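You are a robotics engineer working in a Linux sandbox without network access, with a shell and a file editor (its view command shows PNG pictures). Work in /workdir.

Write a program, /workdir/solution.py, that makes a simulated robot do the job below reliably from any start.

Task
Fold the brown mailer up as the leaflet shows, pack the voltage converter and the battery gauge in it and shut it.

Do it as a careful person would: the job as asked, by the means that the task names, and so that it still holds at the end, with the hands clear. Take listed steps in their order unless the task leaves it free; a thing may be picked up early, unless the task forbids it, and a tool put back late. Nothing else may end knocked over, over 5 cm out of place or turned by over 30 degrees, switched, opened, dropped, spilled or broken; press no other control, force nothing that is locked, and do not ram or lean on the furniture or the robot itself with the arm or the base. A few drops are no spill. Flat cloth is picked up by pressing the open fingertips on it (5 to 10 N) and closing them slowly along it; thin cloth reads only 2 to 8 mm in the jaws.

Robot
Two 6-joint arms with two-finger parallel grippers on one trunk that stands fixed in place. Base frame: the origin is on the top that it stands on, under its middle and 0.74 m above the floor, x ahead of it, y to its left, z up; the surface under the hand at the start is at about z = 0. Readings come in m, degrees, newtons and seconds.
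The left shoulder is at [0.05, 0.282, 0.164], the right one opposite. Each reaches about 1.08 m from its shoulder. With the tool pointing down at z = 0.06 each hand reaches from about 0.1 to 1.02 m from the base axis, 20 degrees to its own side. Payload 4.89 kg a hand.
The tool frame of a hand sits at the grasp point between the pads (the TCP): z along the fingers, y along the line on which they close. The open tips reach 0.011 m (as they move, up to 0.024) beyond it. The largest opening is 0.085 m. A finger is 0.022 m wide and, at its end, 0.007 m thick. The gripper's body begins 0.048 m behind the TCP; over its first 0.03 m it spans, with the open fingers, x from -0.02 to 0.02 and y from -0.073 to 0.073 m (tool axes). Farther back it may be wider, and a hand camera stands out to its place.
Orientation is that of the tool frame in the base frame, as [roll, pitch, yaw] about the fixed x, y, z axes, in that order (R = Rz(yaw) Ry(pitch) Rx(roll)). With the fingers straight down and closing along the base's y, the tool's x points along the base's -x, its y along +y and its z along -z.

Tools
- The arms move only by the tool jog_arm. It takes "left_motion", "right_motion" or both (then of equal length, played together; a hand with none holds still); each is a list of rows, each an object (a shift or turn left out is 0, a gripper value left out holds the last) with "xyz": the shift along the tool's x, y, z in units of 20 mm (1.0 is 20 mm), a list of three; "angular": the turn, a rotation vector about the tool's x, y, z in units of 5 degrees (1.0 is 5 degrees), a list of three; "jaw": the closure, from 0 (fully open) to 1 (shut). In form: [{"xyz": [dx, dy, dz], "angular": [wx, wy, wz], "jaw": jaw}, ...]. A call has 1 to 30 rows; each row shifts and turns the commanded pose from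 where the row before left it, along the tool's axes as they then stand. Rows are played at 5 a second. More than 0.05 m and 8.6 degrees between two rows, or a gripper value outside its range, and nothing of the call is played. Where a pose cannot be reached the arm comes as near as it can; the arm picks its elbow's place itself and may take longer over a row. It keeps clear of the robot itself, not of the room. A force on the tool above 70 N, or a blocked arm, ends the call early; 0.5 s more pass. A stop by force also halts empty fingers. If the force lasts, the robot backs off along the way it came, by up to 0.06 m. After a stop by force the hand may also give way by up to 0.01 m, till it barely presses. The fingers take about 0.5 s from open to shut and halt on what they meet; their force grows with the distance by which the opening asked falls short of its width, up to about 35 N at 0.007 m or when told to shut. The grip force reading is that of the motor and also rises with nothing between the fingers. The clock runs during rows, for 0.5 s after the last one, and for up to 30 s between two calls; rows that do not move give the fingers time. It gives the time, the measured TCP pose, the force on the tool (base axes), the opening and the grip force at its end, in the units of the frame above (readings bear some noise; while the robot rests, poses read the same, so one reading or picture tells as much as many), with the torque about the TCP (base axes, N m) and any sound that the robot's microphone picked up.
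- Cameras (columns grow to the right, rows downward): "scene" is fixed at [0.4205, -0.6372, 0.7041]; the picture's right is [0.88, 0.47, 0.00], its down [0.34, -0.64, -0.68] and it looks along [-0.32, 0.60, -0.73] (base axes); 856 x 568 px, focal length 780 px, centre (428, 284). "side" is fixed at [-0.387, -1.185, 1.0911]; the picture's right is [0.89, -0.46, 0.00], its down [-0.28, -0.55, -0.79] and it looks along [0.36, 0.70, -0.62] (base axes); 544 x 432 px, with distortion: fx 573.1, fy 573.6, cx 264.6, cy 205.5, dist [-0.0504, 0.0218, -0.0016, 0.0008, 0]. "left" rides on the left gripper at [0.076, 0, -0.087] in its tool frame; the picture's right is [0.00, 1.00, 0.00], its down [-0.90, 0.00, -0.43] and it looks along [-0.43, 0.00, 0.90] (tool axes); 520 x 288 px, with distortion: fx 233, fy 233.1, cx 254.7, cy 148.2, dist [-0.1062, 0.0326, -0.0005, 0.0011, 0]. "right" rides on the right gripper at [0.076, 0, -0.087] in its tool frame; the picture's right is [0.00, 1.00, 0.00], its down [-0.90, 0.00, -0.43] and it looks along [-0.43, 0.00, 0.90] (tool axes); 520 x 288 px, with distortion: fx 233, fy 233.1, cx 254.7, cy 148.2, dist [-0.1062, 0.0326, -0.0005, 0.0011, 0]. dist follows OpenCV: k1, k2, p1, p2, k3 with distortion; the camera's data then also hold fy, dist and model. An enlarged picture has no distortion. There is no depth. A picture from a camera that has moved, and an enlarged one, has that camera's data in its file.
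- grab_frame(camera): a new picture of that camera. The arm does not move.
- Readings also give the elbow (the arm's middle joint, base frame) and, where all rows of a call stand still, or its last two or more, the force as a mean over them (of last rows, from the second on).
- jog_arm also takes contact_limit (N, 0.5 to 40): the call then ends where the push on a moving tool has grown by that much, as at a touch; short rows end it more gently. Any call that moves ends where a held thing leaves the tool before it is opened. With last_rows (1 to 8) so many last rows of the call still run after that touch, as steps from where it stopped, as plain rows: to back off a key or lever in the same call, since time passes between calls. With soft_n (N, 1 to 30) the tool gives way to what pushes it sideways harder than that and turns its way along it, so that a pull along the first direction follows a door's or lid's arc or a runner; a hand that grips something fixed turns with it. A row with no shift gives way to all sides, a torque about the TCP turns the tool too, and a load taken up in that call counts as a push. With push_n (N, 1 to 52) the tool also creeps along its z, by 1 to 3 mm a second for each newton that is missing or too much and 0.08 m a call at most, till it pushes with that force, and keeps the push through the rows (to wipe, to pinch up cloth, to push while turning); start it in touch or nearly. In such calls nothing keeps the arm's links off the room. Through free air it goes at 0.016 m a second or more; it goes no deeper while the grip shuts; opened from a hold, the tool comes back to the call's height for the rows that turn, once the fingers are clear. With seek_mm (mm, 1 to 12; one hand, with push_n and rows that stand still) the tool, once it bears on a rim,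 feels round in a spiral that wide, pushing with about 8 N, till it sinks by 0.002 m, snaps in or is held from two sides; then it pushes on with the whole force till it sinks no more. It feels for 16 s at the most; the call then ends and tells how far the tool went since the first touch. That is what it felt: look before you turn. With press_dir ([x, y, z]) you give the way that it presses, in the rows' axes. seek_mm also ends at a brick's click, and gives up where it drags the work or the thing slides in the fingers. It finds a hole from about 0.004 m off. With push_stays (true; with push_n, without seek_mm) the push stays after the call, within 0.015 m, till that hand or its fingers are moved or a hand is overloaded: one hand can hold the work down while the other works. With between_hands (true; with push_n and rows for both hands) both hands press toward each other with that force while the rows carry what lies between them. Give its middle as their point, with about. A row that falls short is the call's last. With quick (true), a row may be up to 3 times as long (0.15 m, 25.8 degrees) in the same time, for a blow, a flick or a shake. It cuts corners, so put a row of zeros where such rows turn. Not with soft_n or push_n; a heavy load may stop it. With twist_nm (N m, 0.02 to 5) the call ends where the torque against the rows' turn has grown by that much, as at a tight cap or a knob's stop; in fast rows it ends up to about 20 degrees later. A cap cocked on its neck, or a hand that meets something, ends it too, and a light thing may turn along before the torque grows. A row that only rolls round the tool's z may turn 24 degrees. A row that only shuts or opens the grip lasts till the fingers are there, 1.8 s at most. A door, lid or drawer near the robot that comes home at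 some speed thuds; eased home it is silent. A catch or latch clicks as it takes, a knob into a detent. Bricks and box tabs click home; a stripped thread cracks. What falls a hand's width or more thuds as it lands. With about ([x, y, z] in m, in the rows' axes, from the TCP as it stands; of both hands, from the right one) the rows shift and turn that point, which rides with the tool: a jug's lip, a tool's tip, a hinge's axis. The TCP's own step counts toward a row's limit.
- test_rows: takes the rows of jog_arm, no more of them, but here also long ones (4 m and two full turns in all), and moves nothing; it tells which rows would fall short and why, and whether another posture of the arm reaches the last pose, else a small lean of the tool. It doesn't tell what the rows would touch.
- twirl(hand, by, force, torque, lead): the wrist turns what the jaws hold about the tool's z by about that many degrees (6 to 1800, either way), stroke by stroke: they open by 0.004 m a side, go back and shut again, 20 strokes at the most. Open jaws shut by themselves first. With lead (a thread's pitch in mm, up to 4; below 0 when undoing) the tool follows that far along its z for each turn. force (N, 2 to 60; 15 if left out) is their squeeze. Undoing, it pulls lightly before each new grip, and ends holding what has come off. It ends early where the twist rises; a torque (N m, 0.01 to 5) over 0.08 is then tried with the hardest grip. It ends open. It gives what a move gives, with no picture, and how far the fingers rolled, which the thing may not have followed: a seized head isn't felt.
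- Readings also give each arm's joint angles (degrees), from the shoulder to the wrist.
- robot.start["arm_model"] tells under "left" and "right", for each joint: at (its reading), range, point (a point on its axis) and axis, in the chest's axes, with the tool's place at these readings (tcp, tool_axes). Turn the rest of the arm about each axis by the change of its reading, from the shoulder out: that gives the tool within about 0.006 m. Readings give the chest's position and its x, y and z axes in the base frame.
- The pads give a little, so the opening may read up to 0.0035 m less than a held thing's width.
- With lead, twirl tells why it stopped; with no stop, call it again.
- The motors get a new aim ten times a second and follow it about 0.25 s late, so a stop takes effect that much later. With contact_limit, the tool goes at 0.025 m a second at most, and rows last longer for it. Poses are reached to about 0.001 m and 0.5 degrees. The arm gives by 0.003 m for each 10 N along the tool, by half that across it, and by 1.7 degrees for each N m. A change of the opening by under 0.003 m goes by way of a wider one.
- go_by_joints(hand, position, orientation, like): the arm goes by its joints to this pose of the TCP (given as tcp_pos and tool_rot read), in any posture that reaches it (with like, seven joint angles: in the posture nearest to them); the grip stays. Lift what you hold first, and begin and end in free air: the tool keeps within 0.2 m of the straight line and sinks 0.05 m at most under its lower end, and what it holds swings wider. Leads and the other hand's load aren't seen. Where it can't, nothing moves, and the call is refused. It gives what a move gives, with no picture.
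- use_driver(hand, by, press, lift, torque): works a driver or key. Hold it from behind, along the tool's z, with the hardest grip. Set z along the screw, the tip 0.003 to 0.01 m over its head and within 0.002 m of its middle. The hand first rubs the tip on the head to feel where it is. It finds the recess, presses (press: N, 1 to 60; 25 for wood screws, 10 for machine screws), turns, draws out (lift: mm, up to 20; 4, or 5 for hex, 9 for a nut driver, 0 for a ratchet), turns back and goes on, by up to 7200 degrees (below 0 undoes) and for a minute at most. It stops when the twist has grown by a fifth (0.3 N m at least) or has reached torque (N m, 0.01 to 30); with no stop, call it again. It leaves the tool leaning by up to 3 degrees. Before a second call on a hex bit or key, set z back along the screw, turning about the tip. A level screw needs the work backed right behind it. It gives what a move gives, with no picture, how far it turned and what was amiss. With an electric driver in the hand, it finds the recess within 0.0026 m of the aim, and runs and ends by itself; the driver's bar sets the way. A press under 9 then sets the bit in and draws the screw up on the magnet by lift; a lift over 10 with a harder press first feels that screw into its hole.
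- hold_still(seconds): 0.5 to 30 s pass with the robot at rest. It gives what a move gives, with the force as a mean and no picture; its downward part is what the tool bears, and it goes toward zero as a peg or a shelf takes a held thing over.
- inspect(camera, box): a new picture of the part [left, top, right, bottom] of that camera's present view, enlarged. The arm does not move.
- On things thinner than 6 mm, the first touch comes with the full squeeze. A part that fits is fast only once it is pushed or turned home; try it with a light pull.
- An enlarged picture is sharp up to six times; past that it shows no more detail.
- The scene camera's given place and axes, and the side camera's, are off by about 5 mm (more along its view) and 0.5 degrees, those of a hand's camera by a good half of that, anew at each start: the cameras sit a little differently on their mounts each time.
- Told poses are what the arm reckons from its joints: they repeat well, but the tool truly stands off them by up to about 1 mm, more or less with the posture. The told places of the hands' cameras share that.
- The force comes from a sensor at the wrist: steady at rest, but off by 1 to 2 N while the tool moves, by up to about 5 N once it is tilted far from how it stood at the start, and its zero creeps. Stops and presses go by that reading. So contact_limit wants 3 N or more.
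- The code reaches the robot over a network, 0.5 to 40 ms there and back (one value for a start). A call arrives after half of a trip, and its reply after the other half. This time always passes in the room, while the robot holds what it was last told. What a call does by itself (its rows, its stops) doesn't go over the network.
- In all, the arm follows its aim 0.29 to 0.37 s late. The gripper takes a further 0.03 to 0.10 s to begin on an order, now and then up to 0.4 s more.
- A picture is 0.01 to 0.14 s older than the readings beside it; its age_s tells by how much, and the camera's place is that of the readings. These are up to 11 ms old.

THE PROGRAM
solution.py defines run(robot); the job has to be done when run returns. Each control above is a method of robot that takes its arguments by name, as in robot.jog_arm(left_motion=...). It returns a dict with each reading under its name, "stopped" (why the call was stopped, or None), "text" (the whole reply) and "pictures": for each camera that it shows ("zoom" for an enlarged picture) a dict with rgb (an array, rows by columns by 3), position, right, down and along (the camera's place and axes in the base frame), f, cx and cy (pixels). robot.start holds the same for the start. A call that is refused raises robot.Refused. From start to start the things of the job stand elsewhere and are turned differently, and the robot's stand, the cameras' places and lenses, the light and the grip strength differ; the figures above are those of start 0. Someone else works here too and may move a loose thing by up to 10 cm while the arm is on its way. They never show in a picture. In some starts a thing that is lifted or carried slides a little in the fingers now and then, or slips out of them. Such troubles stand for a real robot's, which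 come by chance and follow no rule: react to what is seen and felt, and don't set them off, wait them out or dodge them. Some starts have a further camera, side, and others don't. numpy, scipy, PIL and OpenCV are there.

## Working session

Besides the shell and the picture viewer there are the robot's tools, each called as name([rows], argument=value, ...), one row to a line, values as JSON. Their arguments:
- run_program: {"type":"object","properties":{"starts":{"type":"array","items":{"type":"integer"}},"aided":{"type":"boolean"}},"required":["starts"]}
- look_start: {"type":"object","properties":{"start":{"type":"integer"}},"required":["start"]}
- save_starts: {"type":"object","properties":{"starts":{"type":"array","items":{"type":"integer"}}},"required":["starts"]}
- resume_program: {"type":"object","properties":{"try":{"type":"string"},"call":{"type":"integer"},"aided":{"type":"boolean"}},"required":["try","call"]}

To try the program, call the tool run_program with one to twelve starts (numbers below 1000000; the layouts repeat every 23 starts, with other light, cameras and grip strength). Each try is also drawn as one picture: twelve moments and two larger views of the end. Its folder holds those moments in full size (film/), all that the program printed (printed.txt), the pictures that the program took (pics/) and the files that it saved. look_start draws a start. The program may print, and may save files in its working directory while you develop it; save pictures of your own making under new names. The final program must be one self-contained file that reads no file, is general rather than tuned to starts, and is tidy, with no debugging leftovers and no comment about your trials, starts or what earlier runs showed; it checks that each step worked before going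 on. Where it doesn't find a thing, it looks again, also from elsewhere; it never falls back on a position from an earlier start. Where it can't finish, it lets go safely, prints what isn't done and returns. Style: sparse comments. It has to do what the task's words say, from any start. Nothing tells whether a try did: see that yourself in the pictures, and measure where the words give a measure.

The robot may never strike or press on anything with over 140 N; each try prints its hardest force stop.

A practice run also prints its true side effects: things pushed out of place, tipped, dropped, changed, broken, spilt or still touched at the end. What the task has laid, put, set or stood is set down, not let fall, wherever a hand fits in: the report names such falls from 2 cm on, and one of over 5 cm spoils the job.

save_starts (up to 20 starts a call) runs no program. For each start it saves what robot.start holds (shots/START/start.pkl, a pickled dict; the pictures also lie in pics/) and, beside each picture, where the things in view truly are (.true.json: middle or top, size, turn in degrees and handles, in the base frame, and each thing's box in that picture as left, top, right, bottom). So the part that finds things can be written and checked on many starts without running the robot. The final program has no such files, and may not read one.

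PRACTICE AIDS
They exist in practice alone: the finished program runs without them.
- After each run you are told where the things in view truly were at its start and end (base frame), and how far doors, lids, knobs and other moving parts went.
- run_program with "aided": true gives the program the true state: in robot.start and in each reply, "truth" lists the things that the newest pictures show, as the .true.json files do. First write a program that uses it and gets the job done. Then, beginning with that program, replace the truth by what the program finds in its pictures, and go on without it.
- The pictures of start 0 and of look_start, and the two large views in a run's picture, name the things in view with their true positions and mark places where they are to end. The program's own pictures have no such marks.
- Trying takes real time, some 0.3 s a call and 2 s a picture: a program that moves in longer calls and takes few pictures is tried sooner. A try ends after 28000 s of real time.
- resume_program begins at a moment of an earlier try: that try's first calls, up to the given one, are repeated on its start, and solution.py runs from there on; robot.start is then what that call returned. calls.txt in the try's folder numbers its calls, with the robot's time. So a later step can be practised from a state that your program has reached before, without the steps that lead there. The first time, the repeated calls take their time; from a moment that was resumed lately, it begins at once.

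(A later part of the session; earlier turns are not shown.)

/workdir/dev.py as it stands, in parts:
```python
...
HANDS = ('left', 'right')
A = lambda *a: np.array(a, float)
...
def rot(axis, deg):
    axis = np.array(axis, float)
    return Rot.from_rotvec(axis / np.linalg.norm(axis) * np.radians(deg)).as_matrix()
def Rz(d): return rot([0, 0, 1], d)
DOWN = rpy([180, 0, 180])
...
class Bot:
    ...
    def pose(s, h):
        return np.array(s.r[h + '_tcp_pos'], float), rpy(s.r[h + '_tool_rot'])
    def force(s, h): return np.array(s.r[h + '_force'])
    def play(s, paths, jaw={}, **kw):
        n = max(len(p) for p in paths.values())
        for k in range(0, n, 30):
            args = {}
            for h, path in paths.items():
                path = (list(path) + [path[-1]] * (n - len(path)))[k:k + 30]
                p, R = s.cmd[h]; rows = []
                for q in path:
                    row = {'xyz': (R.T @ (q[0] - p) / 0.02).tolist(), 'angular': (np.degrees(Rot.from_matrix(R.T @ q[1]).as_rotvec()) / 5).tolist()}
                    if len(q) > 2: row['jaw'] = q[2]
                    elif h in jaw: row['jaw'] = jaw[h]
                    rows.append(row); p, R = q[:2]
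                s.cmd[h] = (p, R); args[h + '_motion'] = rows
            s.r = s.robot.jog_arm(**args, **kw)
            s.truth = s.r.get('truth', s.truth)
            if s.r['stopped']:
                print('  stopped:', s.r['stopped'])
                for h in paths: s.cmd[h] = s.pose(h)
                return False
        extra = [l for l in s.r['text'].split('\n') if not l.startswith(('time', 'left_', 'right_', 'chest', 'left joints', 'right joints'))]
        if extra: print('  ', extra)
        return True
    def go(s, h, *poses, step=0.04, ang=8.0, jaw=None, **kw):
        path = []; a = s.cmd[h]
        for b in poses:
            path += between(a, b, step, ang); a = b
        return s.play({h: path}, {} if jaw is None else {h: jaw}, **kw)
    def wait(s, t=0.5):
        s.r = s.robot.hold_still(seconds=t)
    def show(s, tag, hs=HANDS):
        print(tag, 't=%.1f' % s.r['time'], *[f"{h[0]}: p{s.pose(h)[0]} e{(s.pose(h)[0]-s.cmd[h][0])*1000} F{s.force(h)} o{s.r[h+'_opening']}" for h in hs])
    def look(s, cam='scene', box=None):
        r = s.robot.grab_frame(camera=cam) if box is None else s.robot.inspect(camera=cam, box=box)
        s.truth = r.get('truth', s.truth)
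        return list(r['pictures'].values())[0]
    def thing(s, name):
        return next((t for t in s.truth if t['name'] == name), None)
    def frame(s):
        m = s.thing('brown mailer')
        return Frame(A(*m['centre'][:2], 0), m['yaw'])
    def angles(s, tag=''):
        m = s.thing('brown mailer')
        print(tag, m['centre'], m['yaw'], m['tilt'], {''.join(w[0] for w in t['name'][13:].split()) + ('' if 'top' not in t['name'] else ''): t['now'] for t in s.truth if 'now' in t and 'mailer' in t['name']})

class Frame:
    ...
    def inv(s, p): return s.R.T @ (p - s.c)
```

```bash
cd /workdir; cat > g.py <<'E'
import pickle,numpy as np,cv2,glob
exec(open('dev.py').read())
out=pickle.load(open(sorted(glob.glob('runs/*'))[-1]+'/z.pkl','rb'))
T=[]
for k,((p,R),z1,z2) in enumerate(out):
    S=2200
    a,zz=np.meshgrid(np.arange(-0.11,0.11,1/S),np.arange(-0.2,0.04,1/S))
    ax=R[:,0] if k==0 else R[:,1]
    P=p+a[...,None]*ax+zz[...,None]*R[:,2]
    im=None
    for pic in (z1,z2):
        d=P-pic['position'];z=d@pic['along'];x=d@pic['right']/z*pic['f']+pic['cx'];y=d@pic['down']/z*pic['f']+pic['cy']
        j=cv2.remap(pic['rgb'],x.astype('f4'),y.astype('f4'),cv2.INTER_LINEAR)
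        im=j if im is None else np.where((j.sum(2)>0)[...,None],j,im)
    im=(255*(im/255.)**0.6).astype('u1')[...,::-1].copy()
    for u in np.arange(-0.1,0.101,0.02):
        for v in np.arange(-0.2,0.041,0.02): cv2.drawMarker(im,(int((u+0.11)*S),int((v+0.2)*S)),(0,0,255) if abs(u)>1e-6 and abs(v)>1e-6 else (0,255,0),0,4)
    T.append(im)
cv2.imwrite('v.png',np.vstack([np.hstack(T[:2]),np.hstack(T[2:])]))
E
python3 g.py
```

```text
(no output)
```

View /workdir/v.png

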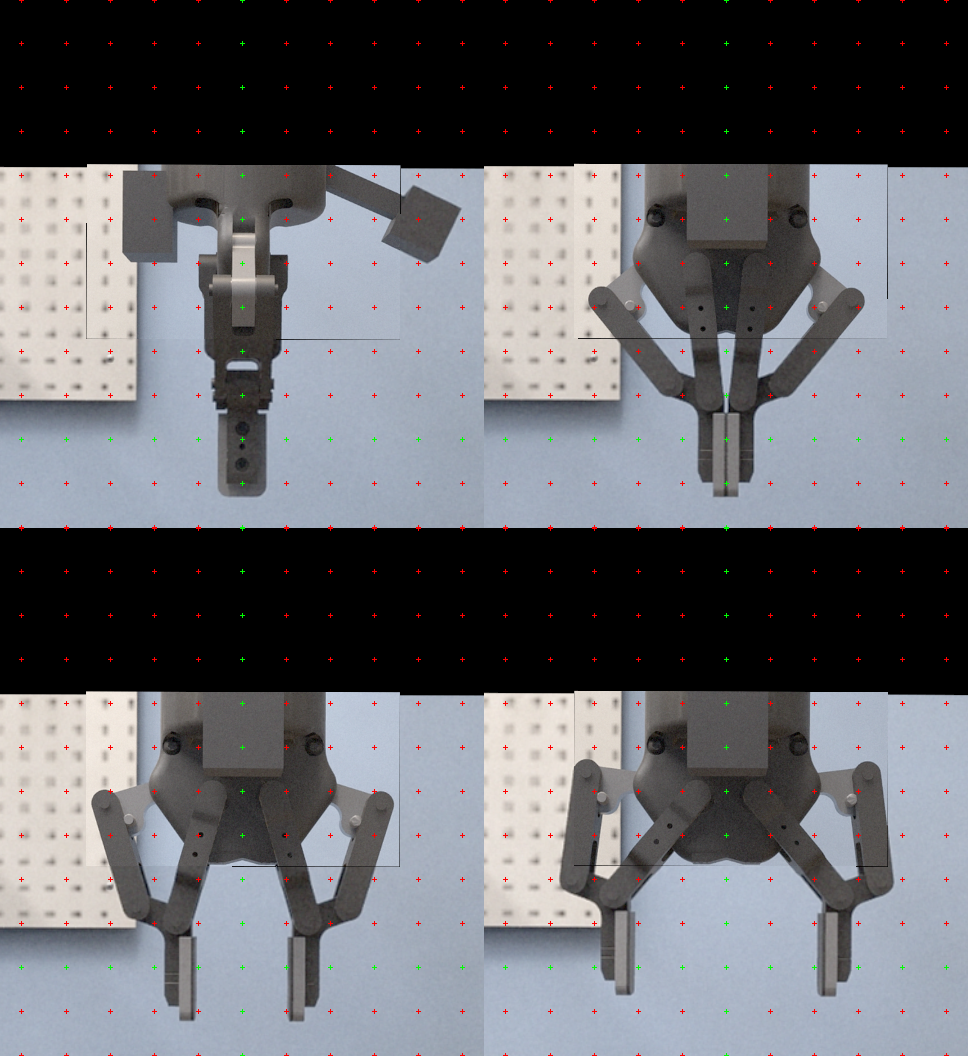

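```bash
cd /workdir; cat >> dev.py <<'E'

def tool(z, y):
    z = np.array(z, float); z /= np.linalg.norm(z)
    y = np.array(y, float); y = y - z * (y @ z); y /= np.linalg.norm(y)
    return np.column_stack([np.cross(y, z), y, z])
def at(point, R, local):
    return (point - R @ np.array(local, float), R)
E
cat dev.py > solution.py; cat >> solution.py <<'E'
def run(robot):
    b = Bot(robot); b.angles('start')
    F = b.frame()
    # holder: open fingers along u, leaning toward the lid
    R = rot(F.d(1,0,0), -20) @ Rz(F.yaw - 90) @ DOWN
    print(R)
    loc = A(0.011, 0, 0.011)
    b.go('right', (F.p(-0.1, -0.25, 0.25), Rz(F.yaw - 90) @ DOWN), jaw=1)
    b.go('left', at(F.p(0, 0.025, 0.25), R, loc), at(F.p(0, 0.025, 0.012), R, loc)); b.show('above', ['left'])
    b.go('left', at(F.p(0, 0.025, -0.005), R, loc), step=0.002, contact_limit=4); b.show('touch', ['left'])
    p = b.cmd['left'][0]
    b.go('left', (p - A(0,0,0.006), R), step=0.002); b.show('hold', ['left'])
    # pusher
    R = Rz(F.yaw + 90) @ DOWN
    R = Rz(F.yaw - 90) @ DOWN
    loc = A(0.011, 0, 0.024)
    b.go('right', at(F.p(-0.04, -0.13, 0.25), R, loc), at(F.p(-0.04, -0.13, 0.012), R, loc)); b.show('above', ['right'])
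    b.go('right', at(F.p(-0.04, -0.13, -0.005), R, loc), step=0.002, contact_limit=4); b.show('touch', ['right'])
    p = b.cmd['right'][0]
    b.go('right', (p - A(0,0,0.003), R), step=0.002); b.show('press', ['right'])
    b.go('right', (p - A(0,0,0.003) + F.d(0,0.012,0), R), step=0.002); b.show('slide', ['right'])
    b.go('right', (p + A(0,0,0.0007) + F.d(0,0.012,0), R), step=0.002); b.show('free', ['right'])
    b.go('right', (p + A(0,0,0.0007) + F.d(0,0.026,0), R), step=0.002, contact_limit=4); b.show('edge')
    print(F.inv(b.pose('right')[0] + R @ loc))
    b.look(); b.angles()
E
```

```text
(no output)
```

run_program(starts=[1], aided=true)

```text
start 1: the program ran to its end; ended at 21 s after 11 calls; force stops 0; side effects: post mailer is still touched; picture: runs/007_start1/film.png
truly, at the start (base frame, m): brown mailer middle [0.217, -0.124, 0.002], turned 110.0 degrees; voltage converter middle [0.095, 0.209, 0.012], turned -68.0 degrees; brown mailer inside top [0.214, -0.125, 0.003], turned 110.0 degrees; battery gauge middle [0.33, 0.281, 0.009], turned 140.0 degrees; brown mailer left front ear middle [0.328, -0.198, 0.002], turned to -0.0 degrees (shut 90.0, open 0.0); brown mailer front wall middle [0.293, -0.097, 0.002], turned to 0.0 degrees (shut 90.0, open 0.0); brown mailer left inner wall middle [0.279, -0.296, 0.002], turned to -0.0 degrees (shut 90.0, open 0.0); brown mailer left wall top middle [0.268, -0.266, 0.002], turned to -0.0 degrees (shut 90.0, open 0.0)
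truly, at the end (base frame, m): brown mailer middle [0.214, -0.125, 0.002], turned 109.0 degrees; voltage converter middle [0.095, 0.209, 0.012], turned -68.0 degrees; brown mailer inside top [0.21, -0.126, 0.003], turned 109.0 degrees; battery gauge middle [0.33, 0.281, 0.009], turned 140.0 degrees; brown mailer front wall middle [0.29, -0.098, 0.002], turned to -0.0 degrees (shut 90.0, open 0.0); brown mailer back wall middle [0.137, -0.152, 0.002], turned to 0.0 degrees (shut 90.0, open 0.0); brown mailer left front ear middle [0.325, -0.2, 0.002], turned to 0.0 degrees (shut 90.0, open 0.0); brown mailer left outer wall middle [0.253, -0.236, 0.002], turned to 0.0 degrees (shut 90.0, open 0.0); brown mailer right outer wall middle [0.175, -0.013, 0.002], turned to 0.0 degrees (shut 90.0, open 0.0); brown mailer left back ear middle [0.174, -0.253, 0.002], turned to 0.0 degrees (shut 90.0, open 0.0); brown mailer right back ear middle [0.103, -0.05, 0.002], turned to 0.0 degrees (shut 90.0, open 0.0); brown mailer right front ear middle [0.254, 0.003, 0.002], turned to 0.0 degrees (shut 90.0, open 0.0); brown mailer lid middle [0.062, -0.178, 0.002], turned to 0.0 degrees (shut 90.0, open 0.0); brown mailer left wall top middle [0.264, -0.267, 0.002], turned to -0.0 degrees (shut 90.0, open 0.0); brown mailer right wall top middle [0.164, 0.018, 0.002], turned to -0.0 degrees (shut 90.0, open 0.0); brown mailer left lid wing middle [0.095, -0.271, 0.002], turned to -0.0 degrees (shut 90.0, open 0.0)
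truly, parts that move: brown mailer left front ear turns from 90 (shut) to 0 (open) degrees: -0 at the start, -0 to -0 on the way, 0 at the end; brown mailer front wall turns from 90 (shut) to 0 (open) degrees: 0 at the start, 0 to 0 on the way, -0 at the end; brown mailer left inner wall turns from 90 (shut) to 0 (open) degrees: -0 at the start, -0 to -0 on the way, -0 at the end; brown mailer left wall top turns from 90 (shut) to 0 (open) degrees: -0 at the start, -0 to -0 on the way, -0 at the end; brown mailer left outer wall turns from 90 (shut) to 0 (open) degrees: -0 at the start, -0 to -0 on the way, 0 at the end; brown mailer right front ear turns from 90 (shut) to 0 (open) degrees: -0 at the start, -0 to -0 on the way, 0 at the end; brown mailer left back ear turns from 90 (shut) to 0 (open) degrees: 0 at the start, 0 to 0 on the way, 0 at the end; brown mailer right outer wall turns from 90 (shut) to 0 (open) degrees: -0 at the start, -0 to -0 on the way, 0 at the end
start [0.217, -0.124, 0.002] 110.0 0 {'lfe': -0.0, 'fw': 0.0, 'liw': -0.0, 'lwt': -0.0}
[[-0.883  -0.342   0.3214]
 [-0.3214  0.9397  0.117 ]
 [-0.342   0.     -0.9397]]
above t=6.1 l: p[ 0.199  -0.1298  0.0258] e[-0.6856  0.5019 -0.2988] F[ 0.7 -0.2 -1.2] o0.0852
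  stopped: stopped in row 7 (left hand): the force on the tool changed by as much as was asked; the commanded pose now lies on the row's line, as far along as the tool got
touch t=8.1 l: p[ 0.1992 -0.1303  0.017 ] e[0. 0. 0.] F[0.3 0.6 0.9] o0.0852
hold t=9.4 l: p[ 0.1995 -0.1302  0.0163] e[0.3 0.1 5.3] F[ 0.2  4.8 14.6] o0.0857
above t=12.1 r: p[ 0.3637 -0.1127  0.0355] e[ 0.5225  0.6629 -0.5   ] F[-0.5  0.9  1. ] o0.0
  stopped: stopped in row 8 (right hand): the force on the tool changed by as much as was asked; the commanded pose now lies on the row's line, as far along as the tool got
touch t=14.3 r: p[ 0.3637 -0.113   0.0244] e[0. 0. 0.] F[0.3 1.1 1.1] o0.0
press t=15.3 r: p[ 0.3637 -0.113   0.0243] e[0.  0.  2.9] F[-1.9 -0.1  9. ] o0.0
slide t=17.4 r: p[ 0.3548 -0.1161  0.0242] e[2.3763 1.0042 2.8   ] F[3.5 2.6 6. ] o0.0
free t=18.5 r: p[ 0.3523 -0.117   0.0243] e[-0.1237  0.1042 -0.8   ] F[-0.3  0.8 -0.4] o0.0
  stopped: stopped in row 7 (right hand): the force on the tool changed by as much as was asked; the commanded pose now lies on the row's line, as far along as the tool got
edge t=20.6 l: p[ 0.1992 -0.1306  0.017 ] e[ 0.  -0.3  6. ] F[ 0.2 -0.1 -0.3] o0.0852 r: p[ 0.3425 -0.1205  0.0252] e[0. 0. 0.] F[-0.3  0.2 -0.9] o0.0
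[-0.0396 -0.1081  0.0012]
 [0.214, -0.125, 0.002] 109.0 0 {'fw': -0.0, 'bw': 0.0, 'lfe': 0.0, 'low': 0.0, 'row': 0.0, 'lbe': 0.0, 'rbe': 0.0, 'rfe': 0.0, 'l': 0.0, 'lwt': -0.0, 'rwt': -0.0, 'llw': -0.0}
```

```bash
cd /workdir; python3 - <<'E'
s=open('dev.py').read()
s=s.replace("for h in paths: s.cmd[h] = s.pose(h)","for h in HANDS: s.cmd[h] = s.pose(h)")
s=s.replace("print('  stopped:', s.r['stopped'])","print('  stopped:', s.r['stopped'][:60])")
open('dev.py','w').write(s)
E
cat dev.py > solution.py; cat >> solution.py <<'E'
def run(robot):
    b = Bot(robot); b.look(); b.angles('start')
    F = b.frame()
    b.go('left', b.cmd['left'], b.cmd['left'], b.cmd['left'], b.cmd['left'], push_n=20, push_stays=True); b.show('hold')
    p, R = b.cmd['right']
    loc = A(0.011, 0, 0.024)
    b.go('right', (p + F.d(0,0.006,0), R), step=0.001, contact_limit=4); b.show('edge')
    q = F.inv(b.pose('right')[0] + R @ loc); print(q)
    r = -0.0515 - q[1] - 0.001
    a0 = 0
    for a1 in (0, 5, 10, 20, 40, 60):
        path = [at(F.p(q[0], -0.0515 - r * np.cos(a), q[2] + r * np.sin(a)), R, loc) for a in np.radians(np.linspace(a0, a1, 5)[1:])]
        b.play({'right': path}); b.show(a1); b.look('right'); b.angles(); a0 = a1
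E
```

```text
(no output)
```

resume_program(try="007_start1", call=10, aided=true)

```text
start 1: the program ran to its end; ended at 33 s after 15 calls; force stops 0; side effects: post mailer is still touched; picture: runs/008_start1/film.png
truly, at the start (base frame, m): brown mailer middle [0.217, -0.124, 0.002], turned 110.0 degrees; voltage converter middle [0.095, 0.209, 0.012], turned -68.0 degrees; brown mailer inside top [0.214, -0.125, 0.003], turned 110.0 degrees; battery gauge middle [0.33, 0.281, 0.009], turned 140.0 degrees; brown mailer left front ear middle [0.328, -0.198, 0.002], turned to -0.0 degrees (shut 90.0, open 0.0); brown mailer front wall middle [0.293, -0.097, 0.002], turned to 0.0 degrees (shut 90.0, open 0.0); brown mailer left inner wall middle [0.279, -0.296, 0.002], turned to -0.0 degrees (shut 90.0, open 0.0); brown mailer left wall top middle [0.268, -0.266, 0.002], turned to -0.0 degrees (shut 90.0, open 0.0)
truly, at the end (base frame, m): brown mailer middle [0.214, -0.125, 0.002], turned 109.0 degrees; voltage converter middle [0.095, 0.209, 0.012], turned -68.0 degrees; brown mailer inside top [0.211, -0.126, 0.003], turned 109.0 degrees; battery gauge middle [0.33, 0.281, 0.009], turned 140.0 degrees; brown mailer back wall middle [0.138, -0.152, 0.002], turned to 0.0 degrees (shut 90.0, open 0.0); brown mailer front wall middle [0.291, -0.098, 0.002], turned to -0.0 degrees (shut 90.0, open 0.0); brown mailer left front ear middle [0.325, -0.2, 0.002], turned to 0.0 degrees (shut 90.0, open 0.0); brown mailer left outer wall middle [0.253, -0.236, 0.002], turned to 0.0 degrees (shut 90.0, open 0.0); brown mailer right outer wall middle [0.176, -0.014, 0.002], turned to 0.0 degrees (shut 90.0, open 0.0); brown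 mailer left back ear middle [0.175, -0.253, 0.002], turned to 0.0 degrees (shut 90.0, open 0.0); brown mailer right back ear middle [0.104, -0.05, 0.002], turned to 0.0 degrees (shut 90.0, open 0.0); brown mailer right front ear middle [0.254, 0.003, 0.002], turned to 0.0 degrees (shut 90.0, open 0.0); brown mailer lid middle [0.063, -0.178, 0.002], turned to -0.0 degrees (shut 90.0, open 0.0); brown mailer left wall top middle [0.264, -0.267, 0.002], turned to -0.0 degrees (shut 90.0, open 0.0); brown mailer right wall top middle [0.165, 0.017, 0.002], turned to -0.0 degrees (shut 90.0, open 0.0); brown mailer left lid wing middle [0.095, -0.271, 0.002], turned to -0.0 degrees (shut 90.0, open 0.0)
truly, parts that move: brown mailer left front ear turns from 90 (shut) to 0 (open) degrees: -0 at the start, -0 to -0 on the way, 0 at the end; brown mailer front wall turns from 90 (shut) to 0 (open) degrees: 0 at the start, 0 to 8.3 on the way, -0 at the end; brown mailer left inner wall turns from 90 (shut) to 0 (open) degrees: -0 at the start, -0 to -0 on the way, -0 at the end; brown mailer left wall top turns from 90 (shut) to 0 (open) degrees: -0 at the start, -0 to -0 on the way, -0 at the end; brown mailer left outer wall turns from 90 (shut) to 0 (open) degrees: -0 at the start, -0 to -0 on the way, 0 at the end; brown mailer right front ear turns from 90 (shut) to 0 (open) degrees: -0 at the start, -0 to -0 on the way, 0 at the end; brown mailer left back ear turns from 90 (shut) to 0 (open) degrees: 0 at the start, 0 to 0 on the way, 0 at the end; brown mailer right outer wall turns from 90 (shut) to 0 (open) degrees: -0 at the start, -0 to -0 on the way, 0 at the end
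.0, 'lbe': 0.0, 'rbe': 0.0, 'rfe': 0.0, 'l': 0.0, 'lwt': -0.0, 'rwt': -0.0, 'llw': -0.0}
hold t=22.1 l: p[ 0.1998 -0.131   0.0162] e[ 0.7 -0.5 -0.9] F[-6.8  0.7 17.4] o0.0857 r: p[ 0.3426 -0.1205  0.0252] e[0.2 0.  0.1] F[-0.3  0.6 -0.8] o0.0
  stopped: stopped in row 5 (right hand): the force on the tool changed
edge t=23.7 l: p[ 0.1999 -0.1309  0.0162] e[0. 0. 0.] F[-6.8 -0.8 18.7] o0.0857 r: p[ 0.3413 -0.1208  0.0252] e[0. 0. 0.] F[0.1 0.7 0. ] o0.0
[-0.0376 -0.1108  0.0012]
0 t=25.2 l: p[ 0.1999 -0.1309  0.0162] e[0. 0. 0.] F[-6.7 -0.9 18.8] o0.0857 r: p[ 0.3414 -0.1208  0.0255] e[1.0455 0.3256 0.3   ] F[ 4.3  2.4 -0.7] o0.0
 [0.214, -0.125, 0.002] 109.0 0 {'fw': 1.0, 'bw': 0.0, 'lfe': 0.0, 'low': 0.0, 'row': 0.0, 'lbe': 0.0, 'rbe': 0.0, 'rfe': 0.0, 'l': -0.0, 'lwt': -0.0, 'rwt': -0.0, 'llw': -0.0}
5 t=26.7 l: p[ 0.1999 -0.1309  0.0162] e[0. 0. 0.] F[-6.5 -1.1 18.6] o0.0857 r: p[ 0.3413 -0.1211  0.0299] e[ 1.1552  0.0978 -0.379 ] F[ 3.5  2.1 -2.1] o0.0
 [0.214, -0.125, 0.002] 109.0 0 {'fw': 5.2, 'bw': 0.0, 'lfe': 0.0, 'low': 0.0, 'row': 0.0, 'lbe': 0.0, 'rbe': 0.0, 'rfe': 0.0, 'l': -0.0, 'lwt': -0.0, 'rwt': -0.0, 'llw': -0.0}
10 t=28.2 l: p[ 0.2    -0.1309  0.0162] e[0.1 0.  0. ] F[-6.5 -1.  18.7] o0.0857 r: p[ 0.341  -0.1213  0.0348] e[ 1.4826  0.1138 -0.5194] F[ 3.3  1.8 -2.3] o0.0
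 [0.214, -0.125, 0.002] 109.0 0 {'fw': 8.3, 'bw': 0.0, 'lfe': 0.0, 'low': 0.0, 'row': 0.0, 'lbe': 0.0, 'rbe': 0.0, 'rfe': 0.0, 'l': -0.0, 'lwt': -0.0, 'rwt': -0.0, 'llw': -0.0}
20 t=29.7 l: p[ 0.2    -0.1309  0.0162] e[0.1 0.  0. ] F[-6.3 -0.8 18.5] o0.0857 r: p[ 0.3375 -0.1222  0.0452] e[0.4685 0.0698 0.0687] F[-0.4  0.5 -0.7] o0.0
 [0.214, -0.125, 0.002] 109.0 0 {'bw': 0.0, 'fw': -0.0, 'lfe': 0.0, 'low': 0.0, 'row': 0.0, 'lbe': 0.0, 'rbe': 0.0, 'rfe': 0.0, 'l': -0.0, 'lwt': -0.0, 'rwt': -0.0, 'llw': -0.0}
40 t=31.2 l: p[ 0.2001 -0.1309  0.0162] e[0.2 0.  0. ] F[-6.  -0.7 18.7] o0.0857 r: p[ 0.3281 -0.1257  0.0623] e[ 0.6365 -0.1357 -0.3585] F[ 0.2  0.3 -0.9] o0.0
 [0.214, -0.125, 0.002] 109.0 0 {'bw': 0.0, 'fw': -0.0, 'lfe': 0.0, 'low': 0.0, 'row': 0.0, 'lbe': 0.0, 'rbe': 0.0, 'rfe': 0.0, 'l': -0.0, 'lwt': -0.0, 'rwt': -0.0, 'llw': -0.0}
60 t=32.7 l: p[ 0.2001 -0.1309  0.0162] e[0.2 0.  0. ] F[-6.  -0.5 18.5] o0.0857 r: p[ 0.3141 -0.1308  0.0757] e[ 1.2956 -0.1882  0.0322] F[ 0.1  0.7 -0.5] o0.0
 [0.214, -0.125, 0.002] 109.0 0 {'bw': 0.0, 'fw': -0.0, 'lfe': 0.0, 'low': 0.0, 'row': 0.0, 'lbe': 0.0, 'rbe': 0.0, 'rfe': 0.0, 'l': -0.0, 'lwt': -0.0, 'rwt': -0.0, 'llw': -0.0}
```

```bash
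cd /workdir; cat runs/008_start1/calls.txt | head -5; cat dev.py > solution.py; cat >> solution.py <<'E'
def ang(b, names, cam='right'):
    b.look(cam)
    d = {''.join(w[0] for w in t['name'][13:].split()): t['now'] for t in b.truth if 'now' in t}
    return {n: d.get(n) for n in names}, b.thing('brown mailer')['centre'], b.thing('brown mailer')['yaw'], b.thing('brown mailer')['tilt']
def run(robot):
    b = Bot(robot); b.look()
    F = b.frame()
    p, R = b.cmd['right']
    loc = A(0.011, 0, 0.024)
    q = F.inv(b.pose('right')[0] + R @ loc); print(q)
    def to(v, z, step=0.002, tag=''):
        b.go('right', at(F.p(q[0], v, z), R, loc), step=step)
        print(tag, round(v, 4), round(z, 4), F.R.T @ b.force('right'), ang(b, ['fw', 'lfe']))
    to(q[1] + 0.0025, q[2])
    to(q[1] + 0.003, 0.006)
    to(q[1] + 0.004, 0.011)
    to(q[1] + 0.008, 0.013)
    to(q[1] + 0.016, 0.02)
    to(q[1] + 0.03, 0.035, 0.004)
    to(q[1] + 0.002, 0.02, 0.004, 'back')
    to(-0.054, 0.045, 0.004)
    to(-0.115, 0.02, 0.005, 'back')
    to(-0.054, 0.045, 0.005)
    to(-0.037, 0.04, 0.004)
    to(-0.115, 0.02, 0.005, 'back')
    b.wait(5); print(ang(b, ['fw']))
    to(-0.054, 0.045, 0.005)
    to(-0.025, 0.035, 0.004)
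    to(-0.115, 0.02, 0.005, 'back')
    b.wait(10); print(ang(b, ['fw']))
E
```

```text
1 1.6 s jog_arm
2 6.1 s jog_arm
3 8.1 s jog_arm
4 9.4 s jog_arm
5 12.1 s jog_arm
```

resume_program(try="008_start1", call=13, aided=true)

```text
start 1: the program ran to its end; ended at 78 s after 35 calls; force stops 0; side effects: post mailer is still touched; picture: runs/009_start1/film.png
truly, at the start (base frame, m): brown mailer middle [0.217, -0.124, 0.002], turned 110.0 degrees; voltage converter middle [0.095, 0.209, 0.012], turned -68.0 degrees; brown mailer inside top [0.214, -0.125, 0.003], turned 110.0 degrees; battery gauge middle [0.33, 0.281, 0.009], turned 140.0 degrees; brown mailer left front ear middle [0.328, -0.198, 0.002], turned to -0.0 degrees (shut 90.0, open 0.0); brown mailer front wall middle [0.293, -0.097, 0.002], turned to 0.0 degrees (shut 90.0, open 0.0); brown mailer left inner wall middle [0.279, -0.296, 0.002], turned to -0.0 degrees (shut 90.0, open 0.0); brown mailer left wall top middle [0.268, -0.266, 0.002], turned to -0.0 degrees (shut 90.0, open 0.0)
truly, at the end (base frame, m): brown mailer middle [0.212, -0.127, 0.002], turned 107.0 degrees; voltage converter middle [0.095, 0.209, 0.012], turned -68.0 degrees; brown mailer inside top [0.208, -0.128, 0.003], turned 107.0 degrees; battery gauge middle [0.33, 0.281, 0.009], turned 140.0 degrees; brown mailer back wall middle [0.134, -0.151, 0.002], turned to 0.1 degrees (shut 90.0, open 0.0); brown mailer front wall middle [0.289, -0.104, 0.005], turned to 6.6 degrees (shut 90.0, open 0.0); brown mailer left front ear middle [0.319, -0.207, 0.005], turned to -0.0 degrees (shut 90.0, open 0.0); brown mailer left outer wall middle [0.246, -0.24, 0.002], turned to 0.3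 degrees (shut 90.0, open 0.0); brown mailer right outer wall middle [0.178, -0.014, 0.002], turned to 0.6 degrees (shut 90.0, open 0.0); brown mailer left back ear middle [0.167, -0.253, 0.002], turned to 0.3 degrees (shut 90.0, open 0.0); brown mailer right back ear middle [0.105, -0.048, 0.002], turned to 0.0 degrees (shut 90.0, open 0.0); brown mailer right front ear middle [0.257, -0.001, 0.005], turned to 0.0 degrees (shut 90.0, open 0.0); brown mailer lid middle [0.059, -0.174, 0.002], turned to -0.1 degrees (shut 90.0, open 0.0); brown mailer left wall top middle [0.256, -0.272, 0.002], turned to -0.0 degrees (shut 90.0, open 0.0); brown mailer right wall top middle [0.168, 0.017, 0.002], turned to -0.0 degrees (shut 90.0, open 0.0); brown mailer left lid wing middle [0.087, -0.268, 0.002], turned to 0.1 degrees (shut 90.0, open 0.0)
truly, parts that move: brown mailer left front ear turns from 90 (shut) to 0 (open) degrees: -0 at the start, -0 to -0 on the way, -0 at the end; brown mailer front wall turns from 90 (shut) to 0 (open) degrees: 0 at the start, 0 to 20.1 on the way, 6.6 at the end; brown mailer left inner wall turns from 90 (shut) to 0 (open) degrees: -0 at the start, -0 to -0 on the way, -0 at the end; brown mailer left wall top turns from 90 (shut) to 0 (open) degrees: -0 at the start, -0 to -0 on the way, -0 at the end; brown mailer back wall turns from 90 (shut) to 0 (open) degrees: 0 at the start, 0 to 0.1 on the way, 0.1 at the end; brown mailer left outer wall turns from 90 (shut) to 0 (open) degrees: 0 at the start, 0 to 0.4 on the way, 0.3 at the end; brown mailer right outer wall turns from 90 (shut) to 0 (open) degrees: 0 at the start, 0 to 0.8 on the way, 0.6 at the end; brown mailer left back ear turns from 90 (shut) to 0 (open) degrees: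 0 at the start, 0 to 0.3 on the way, 0.3 at the end
[-0.0378 -0.1109  0.001 ]
 -0.1084 0.001 [ 0.649  -7.9441 -0.9   ] ({'fw': 1.1, 'lfe': 0.0}, [0.214, -0.125, 0.002], 109.0, 0)
 -0.1079 0.006 [ 0.5482 -8.544  -1.9   ] ({'fw': 5.5, 'lfe': 0.0}, [0.214, -0.125, 0.002], 109.0, 0)
 -0.1069 0.011 [ 0.5513 -8.2278 -3.1   ] ({'fw': 10.3, 'lfe': 0.0}, [0.214, -0.125, 0.002], 109.0, 0)
 -0.1029 0.013 [ -1.3138 -14.5659  -1.1   ] ({'fw': 13.3, 'lfe': 0.0}, [0.214, -0.125, 0.002], 109.0, 0)
 -0.0949 0.02 [ -2.8159 -16.1639   1.    ] ({'fw': 20.1, 'lfe': 0.0}, [0.211, -0.127, 0.002], 107.0, 0)
 -0.0809 0.035 [ 0.3751 -0.4464 -0.2   ] ({'fw': 6.6, 'lfe': 0.0}, [0.211, -0.127, 0.002], 107.0, 0)
back -0.1089 0.02 [ 0.727  -0.0388 -0.3   ] ({'fw': 6.6, 'lfe': 0.0}, [0.211, -0.127, 0.002], 107.0, 0)
 -0.054 0.045 [ 0.7564 -0.2605 -0.3   ] ({'fw': 6.6, 'lfe': 0.0}, [0.211, -0.127, 0.002], 107.0, 0)
back -0.115 0.02 [ 0.1271  0.062  -0.1   ] ({'fw': 6.6, 'lfe': 0.0}, [0.211, -0.127, 0.002], 107.0, 0)
 -0.054 0.045 [ 0.3162 -0.0031 -0.1   ] ({'fw': 6.6, 'lfe': 0.0}, [0.211, -0.127, 0.002], 107.0, 0)
 -0.037 0.04 [ 0.2168 -3.6706  0.1   ] ({'fw': 6.6, 'lfe': 0.0}, [0.211, -0.127, 0.002], 107.0, 0)
back -0.115 0.02 [ 0.2636  1.0726 -0.5   ] ({'fw': 6.6, 'lfe': 0.0}, [0.212, -0.127, 0.002], 107.0, 0)
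({'fw': 6.6}, [0.212, -0.127, 0.002], 107.0, 0)
 -0.054 0.045 [ 0.6587 -0.5441 -1.    ] ({'fw': 6.6, 'lfe': 0.0}, [0.212, -0.127, 0.002], 107.0, 0)
   ['right hand out of reach, approached as far as the arm can: row 6 (row 6: the arm would meet the other arm; short by 0.004 m and 0.0 degrees)']
 -0.025 0.035 [-0.4156 -3.6643 -0.5   ] ({'fw': 6.6, 'lfe': 0.0}, [0.212, -0.127, 0.002], 107.0, 0)
back -0.115 0.02 [ 0.4496  0.6913 -0.6   ] ({'fw': 6.6, 'lfe': -0.0}, [0.212, -0.127, 0.002], 107.0, 0)
({'fw': 6.6}, [0.212, -0.127, 0.002], 107.0, 0)
```

```bash
cd /workdir; cat >> dev.py <<'E'
def ang(b, names=None, cam='right'):
    if cam: b.look(cam)
    d = {''.join(w[0] for w in t['name'][13:].split()): t['now'] for t in b.truth if 'now' in t and 'mailer' in t['name']}
    m = b.thing('brown mailer')
    return ({n: d.get(n) for n in names} if names else {k: v for k, v in d.items() if abs(v) > 1}), m['centre'], m['yaw'], m['tilt']
E
cat dev.py > solution.py; cat >> solution.py <<'E'
def run(robot):
    b = Bot(robot); b.look()
    F = b.frame()
    p, R0 = b.cmd['right']
    loc = A(0.011, 0, 0.024)
    q = F.inv(b.pose('right')[0] + R0 @ loc); print(q)
    def pol(r, a, tilt=0):
        a = np.radians(a)
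        return at(F.p(q[0], -0.0515 - r * np.cos(a), 0.0015 + r * np.sin(a)), rot(F.d(1,0,0), tilt) @ R0, loc)
    def rep(tag):
        print(tag, F.R.T @ b.force('right'), ang(b, ['fw']))
    def arc(r, a0, a1, t0=0, t1=0):
        n = int(abs(a1 - a0) / 4) + 2
        b.play({'right': [pol(r, a, t) for a, t in zip(np.linspace(a0, a1, n)[1:], np.linspace(t0, t1, n)[1:])]}); rep((r, a1))
    r = -0.0515 - q[1] - 0.0025
    b.go('right', pol(r, -0.7), step=0.002)
    arc(r, -0.7, 10); arc(r, 10, 20); arc(r, 20, 30)
    b.go('right', pol(r + 0.015, 25), pol(r + 0.015, 4, 30), step=0.005); rep('off')
    a0 = 4
    for a1 in (45, 70, 90, 110, 130):
        b.go('right', pol(0.048, 4, 30), step=0.01)
        arc(0.048, 4, a1 - 10, 30, 30 + a1 / 5)
        arc(0.048, a1 - 10, a1, 30 + a1 / 5, 30 + a1 / 5)
        arc(0.048, a1, 4, 30 + a1 / 5, 30)
    b.wait(15); rep('wait')
E
```

```text
(no output)
```

resume_program(try="008_start1", call=13, aided=true)

```text
start 1: the program ran to its end; ended at 108 s after 48 calls; force stops 0; side effects: post mailer is still touched; post mailer front is still touched; picture: runs/010_start1/film.png
truly, at the start (base frame, m): brown mailer middle [0.217, -0.124, 0.002], turned 110.0 degrees; voltage converter middle [0.095, 0.209, 0.012], turned -68.0 degrees; brown mailer inside top [0.214, -0.125, 0.003], turned 110.0 degrees; battery gauge middle [0.33, 0.281, 0.009], turned 140.0 degrees; brown mailer left front ear middle [0.328, -0.198, 0.002], turned to -0.0 degrees (shut 90.0, open 0.0); brown mailer front wall middle [0.293, -0.097, 0.002], turned to 0.0 degrees (shut 90.0, open 0.0); brown mailer left inner wall middle [0.279, -0.296, 0.002], turned to -0.0 degrees (shut 90.0, open 0.0); brown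 mailer left wall top middle [0.268, -0.266, 0.002], turned to -0.0 degrees (shut 90.0, open 0.0)
truly, at the end (base frame, m): brown mailer middle [0.215, -0.125, 0.002], turned 109.0 degrees; voltage converter middle [0.095, 0.209, 0.012], turned -68.0 degrees; brown mailer inside top [0.212, -0.126, 0.003], turned 109.0 degrees; battery gauge middle [0.33, 0.281, 0.009], turned 140.0 degrees; brown mailer front wall middle [0.292, -0.098, 0.002], turned to -0.0 degrees (shut 90.0, open 0.0); brown mailer back wall middle [0.139, -0.152, 0.002], turned to 0.0 degrees (shut 90.0, open 0.0); brown mailer left front ear middle [0.326, -0.2, 0.002], turned to 0.0 degrees (shut 90.0, open 0.0); brown mailer left outer wall middle [0.255, -0.236, 0.002], turned to 0.0 degrees (shut 90.0, open 0.0); brown mailer right outer wall middle [0.176, -0.014, 0.002], turned to 0.0 degrees (shut 90.0, open 0.0); brown mailer left back ear middle [0.176, -0.253, 0.002], turned to 0.0 degrees (shut 90.0, open 0.0); brown mailer right back ear middle [0.105, -0.05, 0.002], turned to 0.0 degrees (shut 90.0, open 0.0); brown mailer right front ear middle [0.255, 0.003, 0.002], turned to 0.0 degrees (shut 90.0, open 0.0); brown mailer lid middle [0.064, -0.178, 0.002], turned to -0.0 degrees (shut 90.0, open 0.0); brown mailer left wall top middle [0.265, -0.267, 0.002], turned to -0.0 degrees (shut 90.0, open 0.0); brown mailer right wall top middle [0.166, 0.017, 0.002], turned to -0.0 degrees (shut 90.0, open 0.0); brown mailer left lid wing middle [0.096, -0.271, 0.002], turned to -0.0 degrees (shut 90.0, open 0.0)
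truly, parts that move: brown mailer left front ear turns from 90 (shut) to 0 (open) degrees: -0 at the start, -0 to -0 on the way, 0 at the end; brown mailer front wall turns from 90 (shut) to 0 (open) degrees: 0 at the start, 0 to 10.5 on the way, -0 at the end; brown mailer left inner wall turns from 90 (shut) to 0 (open) degrees: -0 at the start, -0 to -0 on the way, -0 at the end; brown mailer left wall top turns from 90 (shut) to 0 (open) degrees: -0 at the start, -0 to -0 on the way, -0 at the end; brown mailer back wall turns from 90 (shut) to 0 (open) degrees: 0 at the start, 0 to 0 on the way, 0 at the end; brown mailer left outer wall turns from 90 (shut) to 0 (open) degrees: 0 at the start, 0 to 0 on the way, 0 at the end; brown mailer right outer wall turns from 90 (shut) to 0 (open) degrees: 0 at the start, 0 to 0 on the way, 0 at the end; brown mailer left back ear turns from 90 (shut) to 0 (open) degrees: 0 at the start, 0 to 0 on the way, 0 at the end
[-0.0378 -0.1109  0.001 ]
(np.float64(0.05692983559654965), 10) [ 0.1825 -7.1489 -2.8   ] ({'fw': 10.5}, [0.214, -0.125, 0.002], 109.0, 0)
(np.float64(0.05692983559654965), 20) [ 0.2899  0.5348 -0.9   ] ({'fw': 0.0}, [0.214, -0.125, 0.002], 109.0, 0)
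(np.float64(0.05692983559654965), 30) [ 1.0726 -0.2636 -0.9   ] ({'fw': 0.0}, [0.214, -0.125, 0.002], 109.0, 0)
off [ 0.6778  7.8045 19.1   ] ({'fw': 0.0}, [0.214, -0.125, 0.002], 109.0, 0)
(0.048, 35) [1.2541 2.1065 1.    ] ({'fw': 0.0}, [0.215, -0.125, 0.002], 109.0, 0)
(0.048, 45) [1.6586 1.4384 0.6   ] ({'fw': 0.0}, [0.215, -0.125, 0.002], 109.0, 0)
(0.048, 4) [-0.0755  8.3812 24.8   ] ({'fw': 0.0}, [0.215, -0.125, 0.002], 109.0, 0)
(0.048, 60) [1.2773 1.2524 1.6   ] ({'fw': 0.0}, [0.215, -0.125, 0.002], 109.0, 0)
(0.048, 70) [0.6511 1.891  1.7   ] ({'fw': 0.0}, [0.215, -0.125, 0.002], 109.0, 0)
(0.048, 4) [ 0.6439 10.7775 26.6   ] ({'fw': 0.0}, [0.215, -0.125, 0.002], 109.0, 0)
(0.048, 80) [1.5347 1.6926 1.9   ] ({'fw': 0.0}, [0.215, -0.125, 0.002], 109.0, 0)
(0.048, 90) [1.0588 1.5391 2.2   ] ({'fw': 0.0}, [0.215, -0.125, 0.002], 109.0, 0)
(0.048, 4) [ 1.1555 11.3417 26.5   ] ({'fw': 0.0}, [0.215, -0.125, 0.002], 109.0, 0)
(0.048, 100) [1.0681 2.4878 2.1   ] ({'fw': 0.1}, [0.215, -0.125, 0.002], 109.0, 0)
(0.048, 110) [0.6806 1.6694 2.5   ] ({'fw': 0.1}, [0.215, -0.125, 0.002], 109.0, 0)
(0.048, 4) [ 1.1523 11.0255 25.6   ] ({'fw': -0.0}, [0.215, -0.125, 0.002], 109.0, 0)
(0.048, 120) [1.4463 2.3576 1.9   ] ({'fw': 0.0}, [0.215, -0.125, 0.002], 109.0, 0)
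(0.048, 130) [1.0325 2.077  2.4   ] ({'fw': 0.0}, [0.215, -0.125, 0.002], 109.0, 0)
(0.048, 4) [ 0.54    9.8615 26.1   ] ({'fw': -0.0}, [0.215, -0.125, 0.002], 109.0, 0)
wait [ 0.4129  9.7995 26.4   ] ({'fw': -0.0}, [0.215, -0.125, 0.002], 109.0, 0)
```

```bash
cd /workdir; cat dev.py > solution.py; cat >> solution.py <<'E'
def run(robot):
    b = Bot(robot); b.look()
    F = b.frame()
    R = b.cmd['left'][1]
    b.go('left', *[b.cmd['left']]*4, push_n=32, push_stays=True, press_dir=(R.T @ A(0,0,-1)).tolist()); b.show('hold')
    p, R0 = b.cmd['right']
    loc = A(0.011, 0, 0.024)
    q = F.inv(b.pose('right')[0] + R0 @ loc); print(q)
    u = -0.03
    def pol(r, a, tilt=0):
        a = np.radians(a)
        return at(F.p(u, -0.0515 - r * np.cos(a), max(0.0015 + r * np.sin(a), 0.0007 + 0.022 * np.sin(np.radians(tilt)))), rot(F.d(1,0,0), tilt) @ R0, loc)
    def rep(tag):
        print(tag, F.R.T @ b.force('right'), ang(b, ['fw']))
    def arc(r, a0, a1, t0=0, t1=0):
        n = int(abs(a1 - a0) / 4) + 2
        b.play({'right': [pol(r, a, t) for a, t in zip(np.linspace(a0, a1, n)[1:], np.linspace(t0, t1, n)[1:])]}); rep((round(float(r),4), a1))
    r = -0.0515 - q[1] - 0.0042
    b.go('right', pol(r+0.006, -0.8), pol(r, -0.8), step=0.002); rep('in')
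    arc(r, -0.8, 10); b.wait(3); rep('creep'); arc(r, 10, 20); arc(r, 20, 30)
    b.go('right', pol(r + 0.015, 28), pol(r + 0.015, 0, 20), step=0.005); rep('off')
    if b.thing('brown mailer front wall')['now'] < 8: return
    b.go('right', pol(0.055, 0, 20), step=0.005)
    for a1 in (45, 70, 90, 110, 130):
        arc(0.05, 10, a1 - 10, 20, 30 + a1 / 5)
        arc(0.05, a1 - 10, a1, 30 + a1 / 5, 30 + a1 / 5)
        arc(0.05, a1, 10, 30 + a1 / 5, 20)
    b.wait(15); rep('wait')
E
```

```text
(no output)
```

resume_program(try="008_start1", call=13, aided=true)

```text
start 1: the program ran to its end; ended at 108 s after 48 calls; force stops 0; side effects: post mailer is still touched; picture: runs/011_start1/film.png
truly, at the start (base frame, m): brown mailer middle [0.217, -0.124, 0.002], turned 110.0 degrees; voltage converter middle [0.095, 0.209, 0.012], turned -68.0 degrees; brown mailer inside top [0.214, -0.125, 0.003], turned 110.0 degrees; battery gauge middle [0.33, 0.281, 0.009], turned 140.0 degrees; brown mailer left front ear middle [0.328, -0.198, 0.002], turned to -0.0 degrees (shut 90.0, open 0.0); brown mailer front wall middle [0.293, -0.097, 0.002], turned to 0.0 degrees (shut 90.0, open 0.0); brown mailer left inner wall middle [0.279, -0.296, 0.002], turned to -0.0 degrees (shut 90.0, open 0.0); brown mailer left wall top middle [0.268, -0.266, 0.002], turned to -0.0 degrees (shut 90.0, open 0.0)
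truly, at the end (base frame, m): brown mailer middle [0.215, -0.126, 0.002], turned 109.0 degrees; voltage converter middle [0.095, 0.209, 0.012], turned -68.0 degrees; brown mailer inside top [0.211, -0.127, 0.003], turned 109.0 degrees; battery gauge middle [0.33, 0.281, 0.009], turned 140.0 degrees; brown mailer front wall middle [0.274, -0.105, 0.029], turned to 68.5 degrees (shut 90.0, open 0.0); brown mailer back wall middle [0.139, -0.152, 0.002], turned to 0.0 degrees (shut 90.0, open 0.0); brown mailer left front ear middle [0.309, -0.207, 0.028], turned to -0.0 degrees (shut 90.0, open 0.0); brown mailer left outer wall middle [0.254, -0.237, 0.002], turned to 0.0 degrees (shut 90.0, open 0.0); brown mailer right outer wall middle [0.176, -0.014, 0.002], turned to 0.1 degrees (shut 90.0, open 0.0); brown mailer left back ear middle [0.175, -0.253, 0.002], turned to 0.0 degrees (shut 90.0, open 0.0); brown mailer right back ear middle [0.105, -0.05, 0.002], turned to 0.1 degrees (shut 90.0, open 0.0); brown mailer right front ear middle [0.238, -0.004, 0.028], turned to -0.0 degrees (shut 90.0, open 0.0); brown mailer lid middle [0.064, -0.178, 0.002], turned to -0.0 degrees (shut 90.0, open 0.0); brown mailer left wall top middle [0.265, -0.268, 0.002], turned to -0.0 degrees (shut 90.0, open 0.0); brown mailer right wall top middle [0.166, 0.017, 0.002], turned to -0.0 degrees (shut 90.0, open 0.0); brown mailer left lid wing middle [0.096, -0.271, 0.002], turned to -0.0 degrees (shut 90.0, open 0.0)
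truly, parts that move: brown mailer left front ear turns from 90 (shut) to 0 (open) degrees: -0 at the start, -0 to -0 on the way, -0 at the end; brown mailer front wall turns from 90 (shut) to 0 (open) degrees: 0 at the start, 0 to 133.8 on the way, 68.5 at the end; brown mailer left inner wall turns from 90 (shut) to 0 (open) degrees: -0 at the start, -0 to -0 on the way, -0 at the end; brown mailer left wall top turns from 90 (shut) to 0 (open) degrees: -0 at the start, -0 to -0 on the way, -0 at the end; brown mailer back wall turns from 90 (shut) to 0 (open) degrees: 0 at the start, 0 to 0 on the way, 0 at the end; brown mailer left outer wall turns from 90 (shut) to 0 (open) degrees: 0 at the start, 0 to 0 on the way, 0 at the end; brown mailer right outer wall turns from 90 (shut) to 0 (open) degrees: 0 at the start, 0 to 0.1 on the way, 0.1 at the end; brown mailer left back ear turns from 90 (shut) to 0 (open) degrees: 0 at the start, 0 to 0 on the way, 0 at the end
hold t=25.2 l: p[ 0.2001 -0.1313  0.0161] e[ 0.1 -0.1 -0.2] F[-7.1  3.3 31.1] o0.086 r: p[ 0.3415 -0.121   0.0251] e[0.1 0.  0. ] F[ 0.2  0.7 -0.6] o0.0
[-0.0379 -0.111   0.001 ]
in [ -0.3107 -12.2672  -0.9   ] ({'fw': 1.5}, [0.214, -0.125, 0.002], 109.0, 0)
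(0.0553, 10) [  0.1419 -11.2597  -2.2   ] ({'fw': 11.8}, [0.214, -0.125, 0.002], 109.0, 0)
creep [  1.5107 -10.356   -1.3   ] ({'fw': 11.6}, [0.214, -0.125, 0.002], 109.0, 0)
(0.0553, 20) [ 0.0398 -8.792  -2.    ] ({'fw': 21.1}, [0.214, -0.125, 0.002], 109.0, 0)
(0.0553, 30) [ 0.063 -9.646 -0.5  ] ({'fw': 30.9}, [0.214, -0.125, 0.002], 109.0, 0)
off [1.3719 1.2198 0.2   ] ({'fw': 9.5}, [0.214, -0.125, 0.002], 109.0, 0)
(0.05, 35) [ 0.5285 -0.9223 -1.2   ] ({'fw': 38.5}, [0.214, -0.125, 0.002], 109.0, 0)
(0.05, 45) [ 0.6556 -0.8603 -1.4   ] ({'fw': 46.3}, [0.214, -0.125, 0.002], 109.0, 0)
(0.05, 10) [ 1.0106 -0.1365  0.9   ] ({'fw': 24.7}, [0.214, -0.125, 0.002], 109.0, 0)
(0.05, 60) [ 1.2229 -1.0557 -1.6   ] ({'fw': 61.1}, [0.215, -0.125, 0.002], 109.0, 0)
(0.05, 70) [ 0.5223 -1.5547 -1.2   ] ({'fw': 70.3}, [0.215, -0.125, 0.002], 109.0, 0)
(0.05, 10) [1.4664 1.1873 0.8   ] ({'fw': 33.4}, [0.215, -0.125, 0.002], 109.0, 0)
(0.05, 80) [ 0.3238 -2.4383  1.5   ] ({'fw': 80.5}, [0.215, -0.125, 0.002], 109.0, 0)
(0.05, 90) [ 0.6168 -1.5873  0.3   ] ({'fw': 90.7}, [0.215, -0.125, 0.002], 109.0, 0)
(0.05, 10) [1.3005 0.3983 0.4   ] ({'fw': 44.5}, [0.215, -0.125, 0.002], 109.0, 0)
(0.05, 100) [ 0.8416 -1.2416  3.4   ] ({'fw': 101.0}, [0.215, -0.125, 0.002], 109.0, 0)
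(0.05, 110) [-0.1985 -0.8835  3.5   ] ({'fw': 110.5}, [0.215, -0.125, 0.002], 109.0, 0)
(0.05, 10) [0.8634 0.9718 0.4   ] ({'fw': 55.8}, [0.215, -0.126, 0.002], 109.0, 0)
(0.05, 120) [ 0.7533 -0.5767  2.7   ] ({'fw': 120.9}, [0.215, -0.126, 0.002], 109.0, 0)
(0.05, 130) [ 0.062  -0.1271  7.7   ] ({'fw': 133.8}, [0.215, -0.126, 0.002], 109.0, 0)
(0.05, 10) [1.1734 0.3363 0.4   ] ({'fw': 68.5}, [0.215, -0.126, 0.002], 109.0, 0)
wait [1.144 0.558 0.5  ] ({'fw': 68.5}, [0.215, -0.126, 0.002], 109.0, 0)
```

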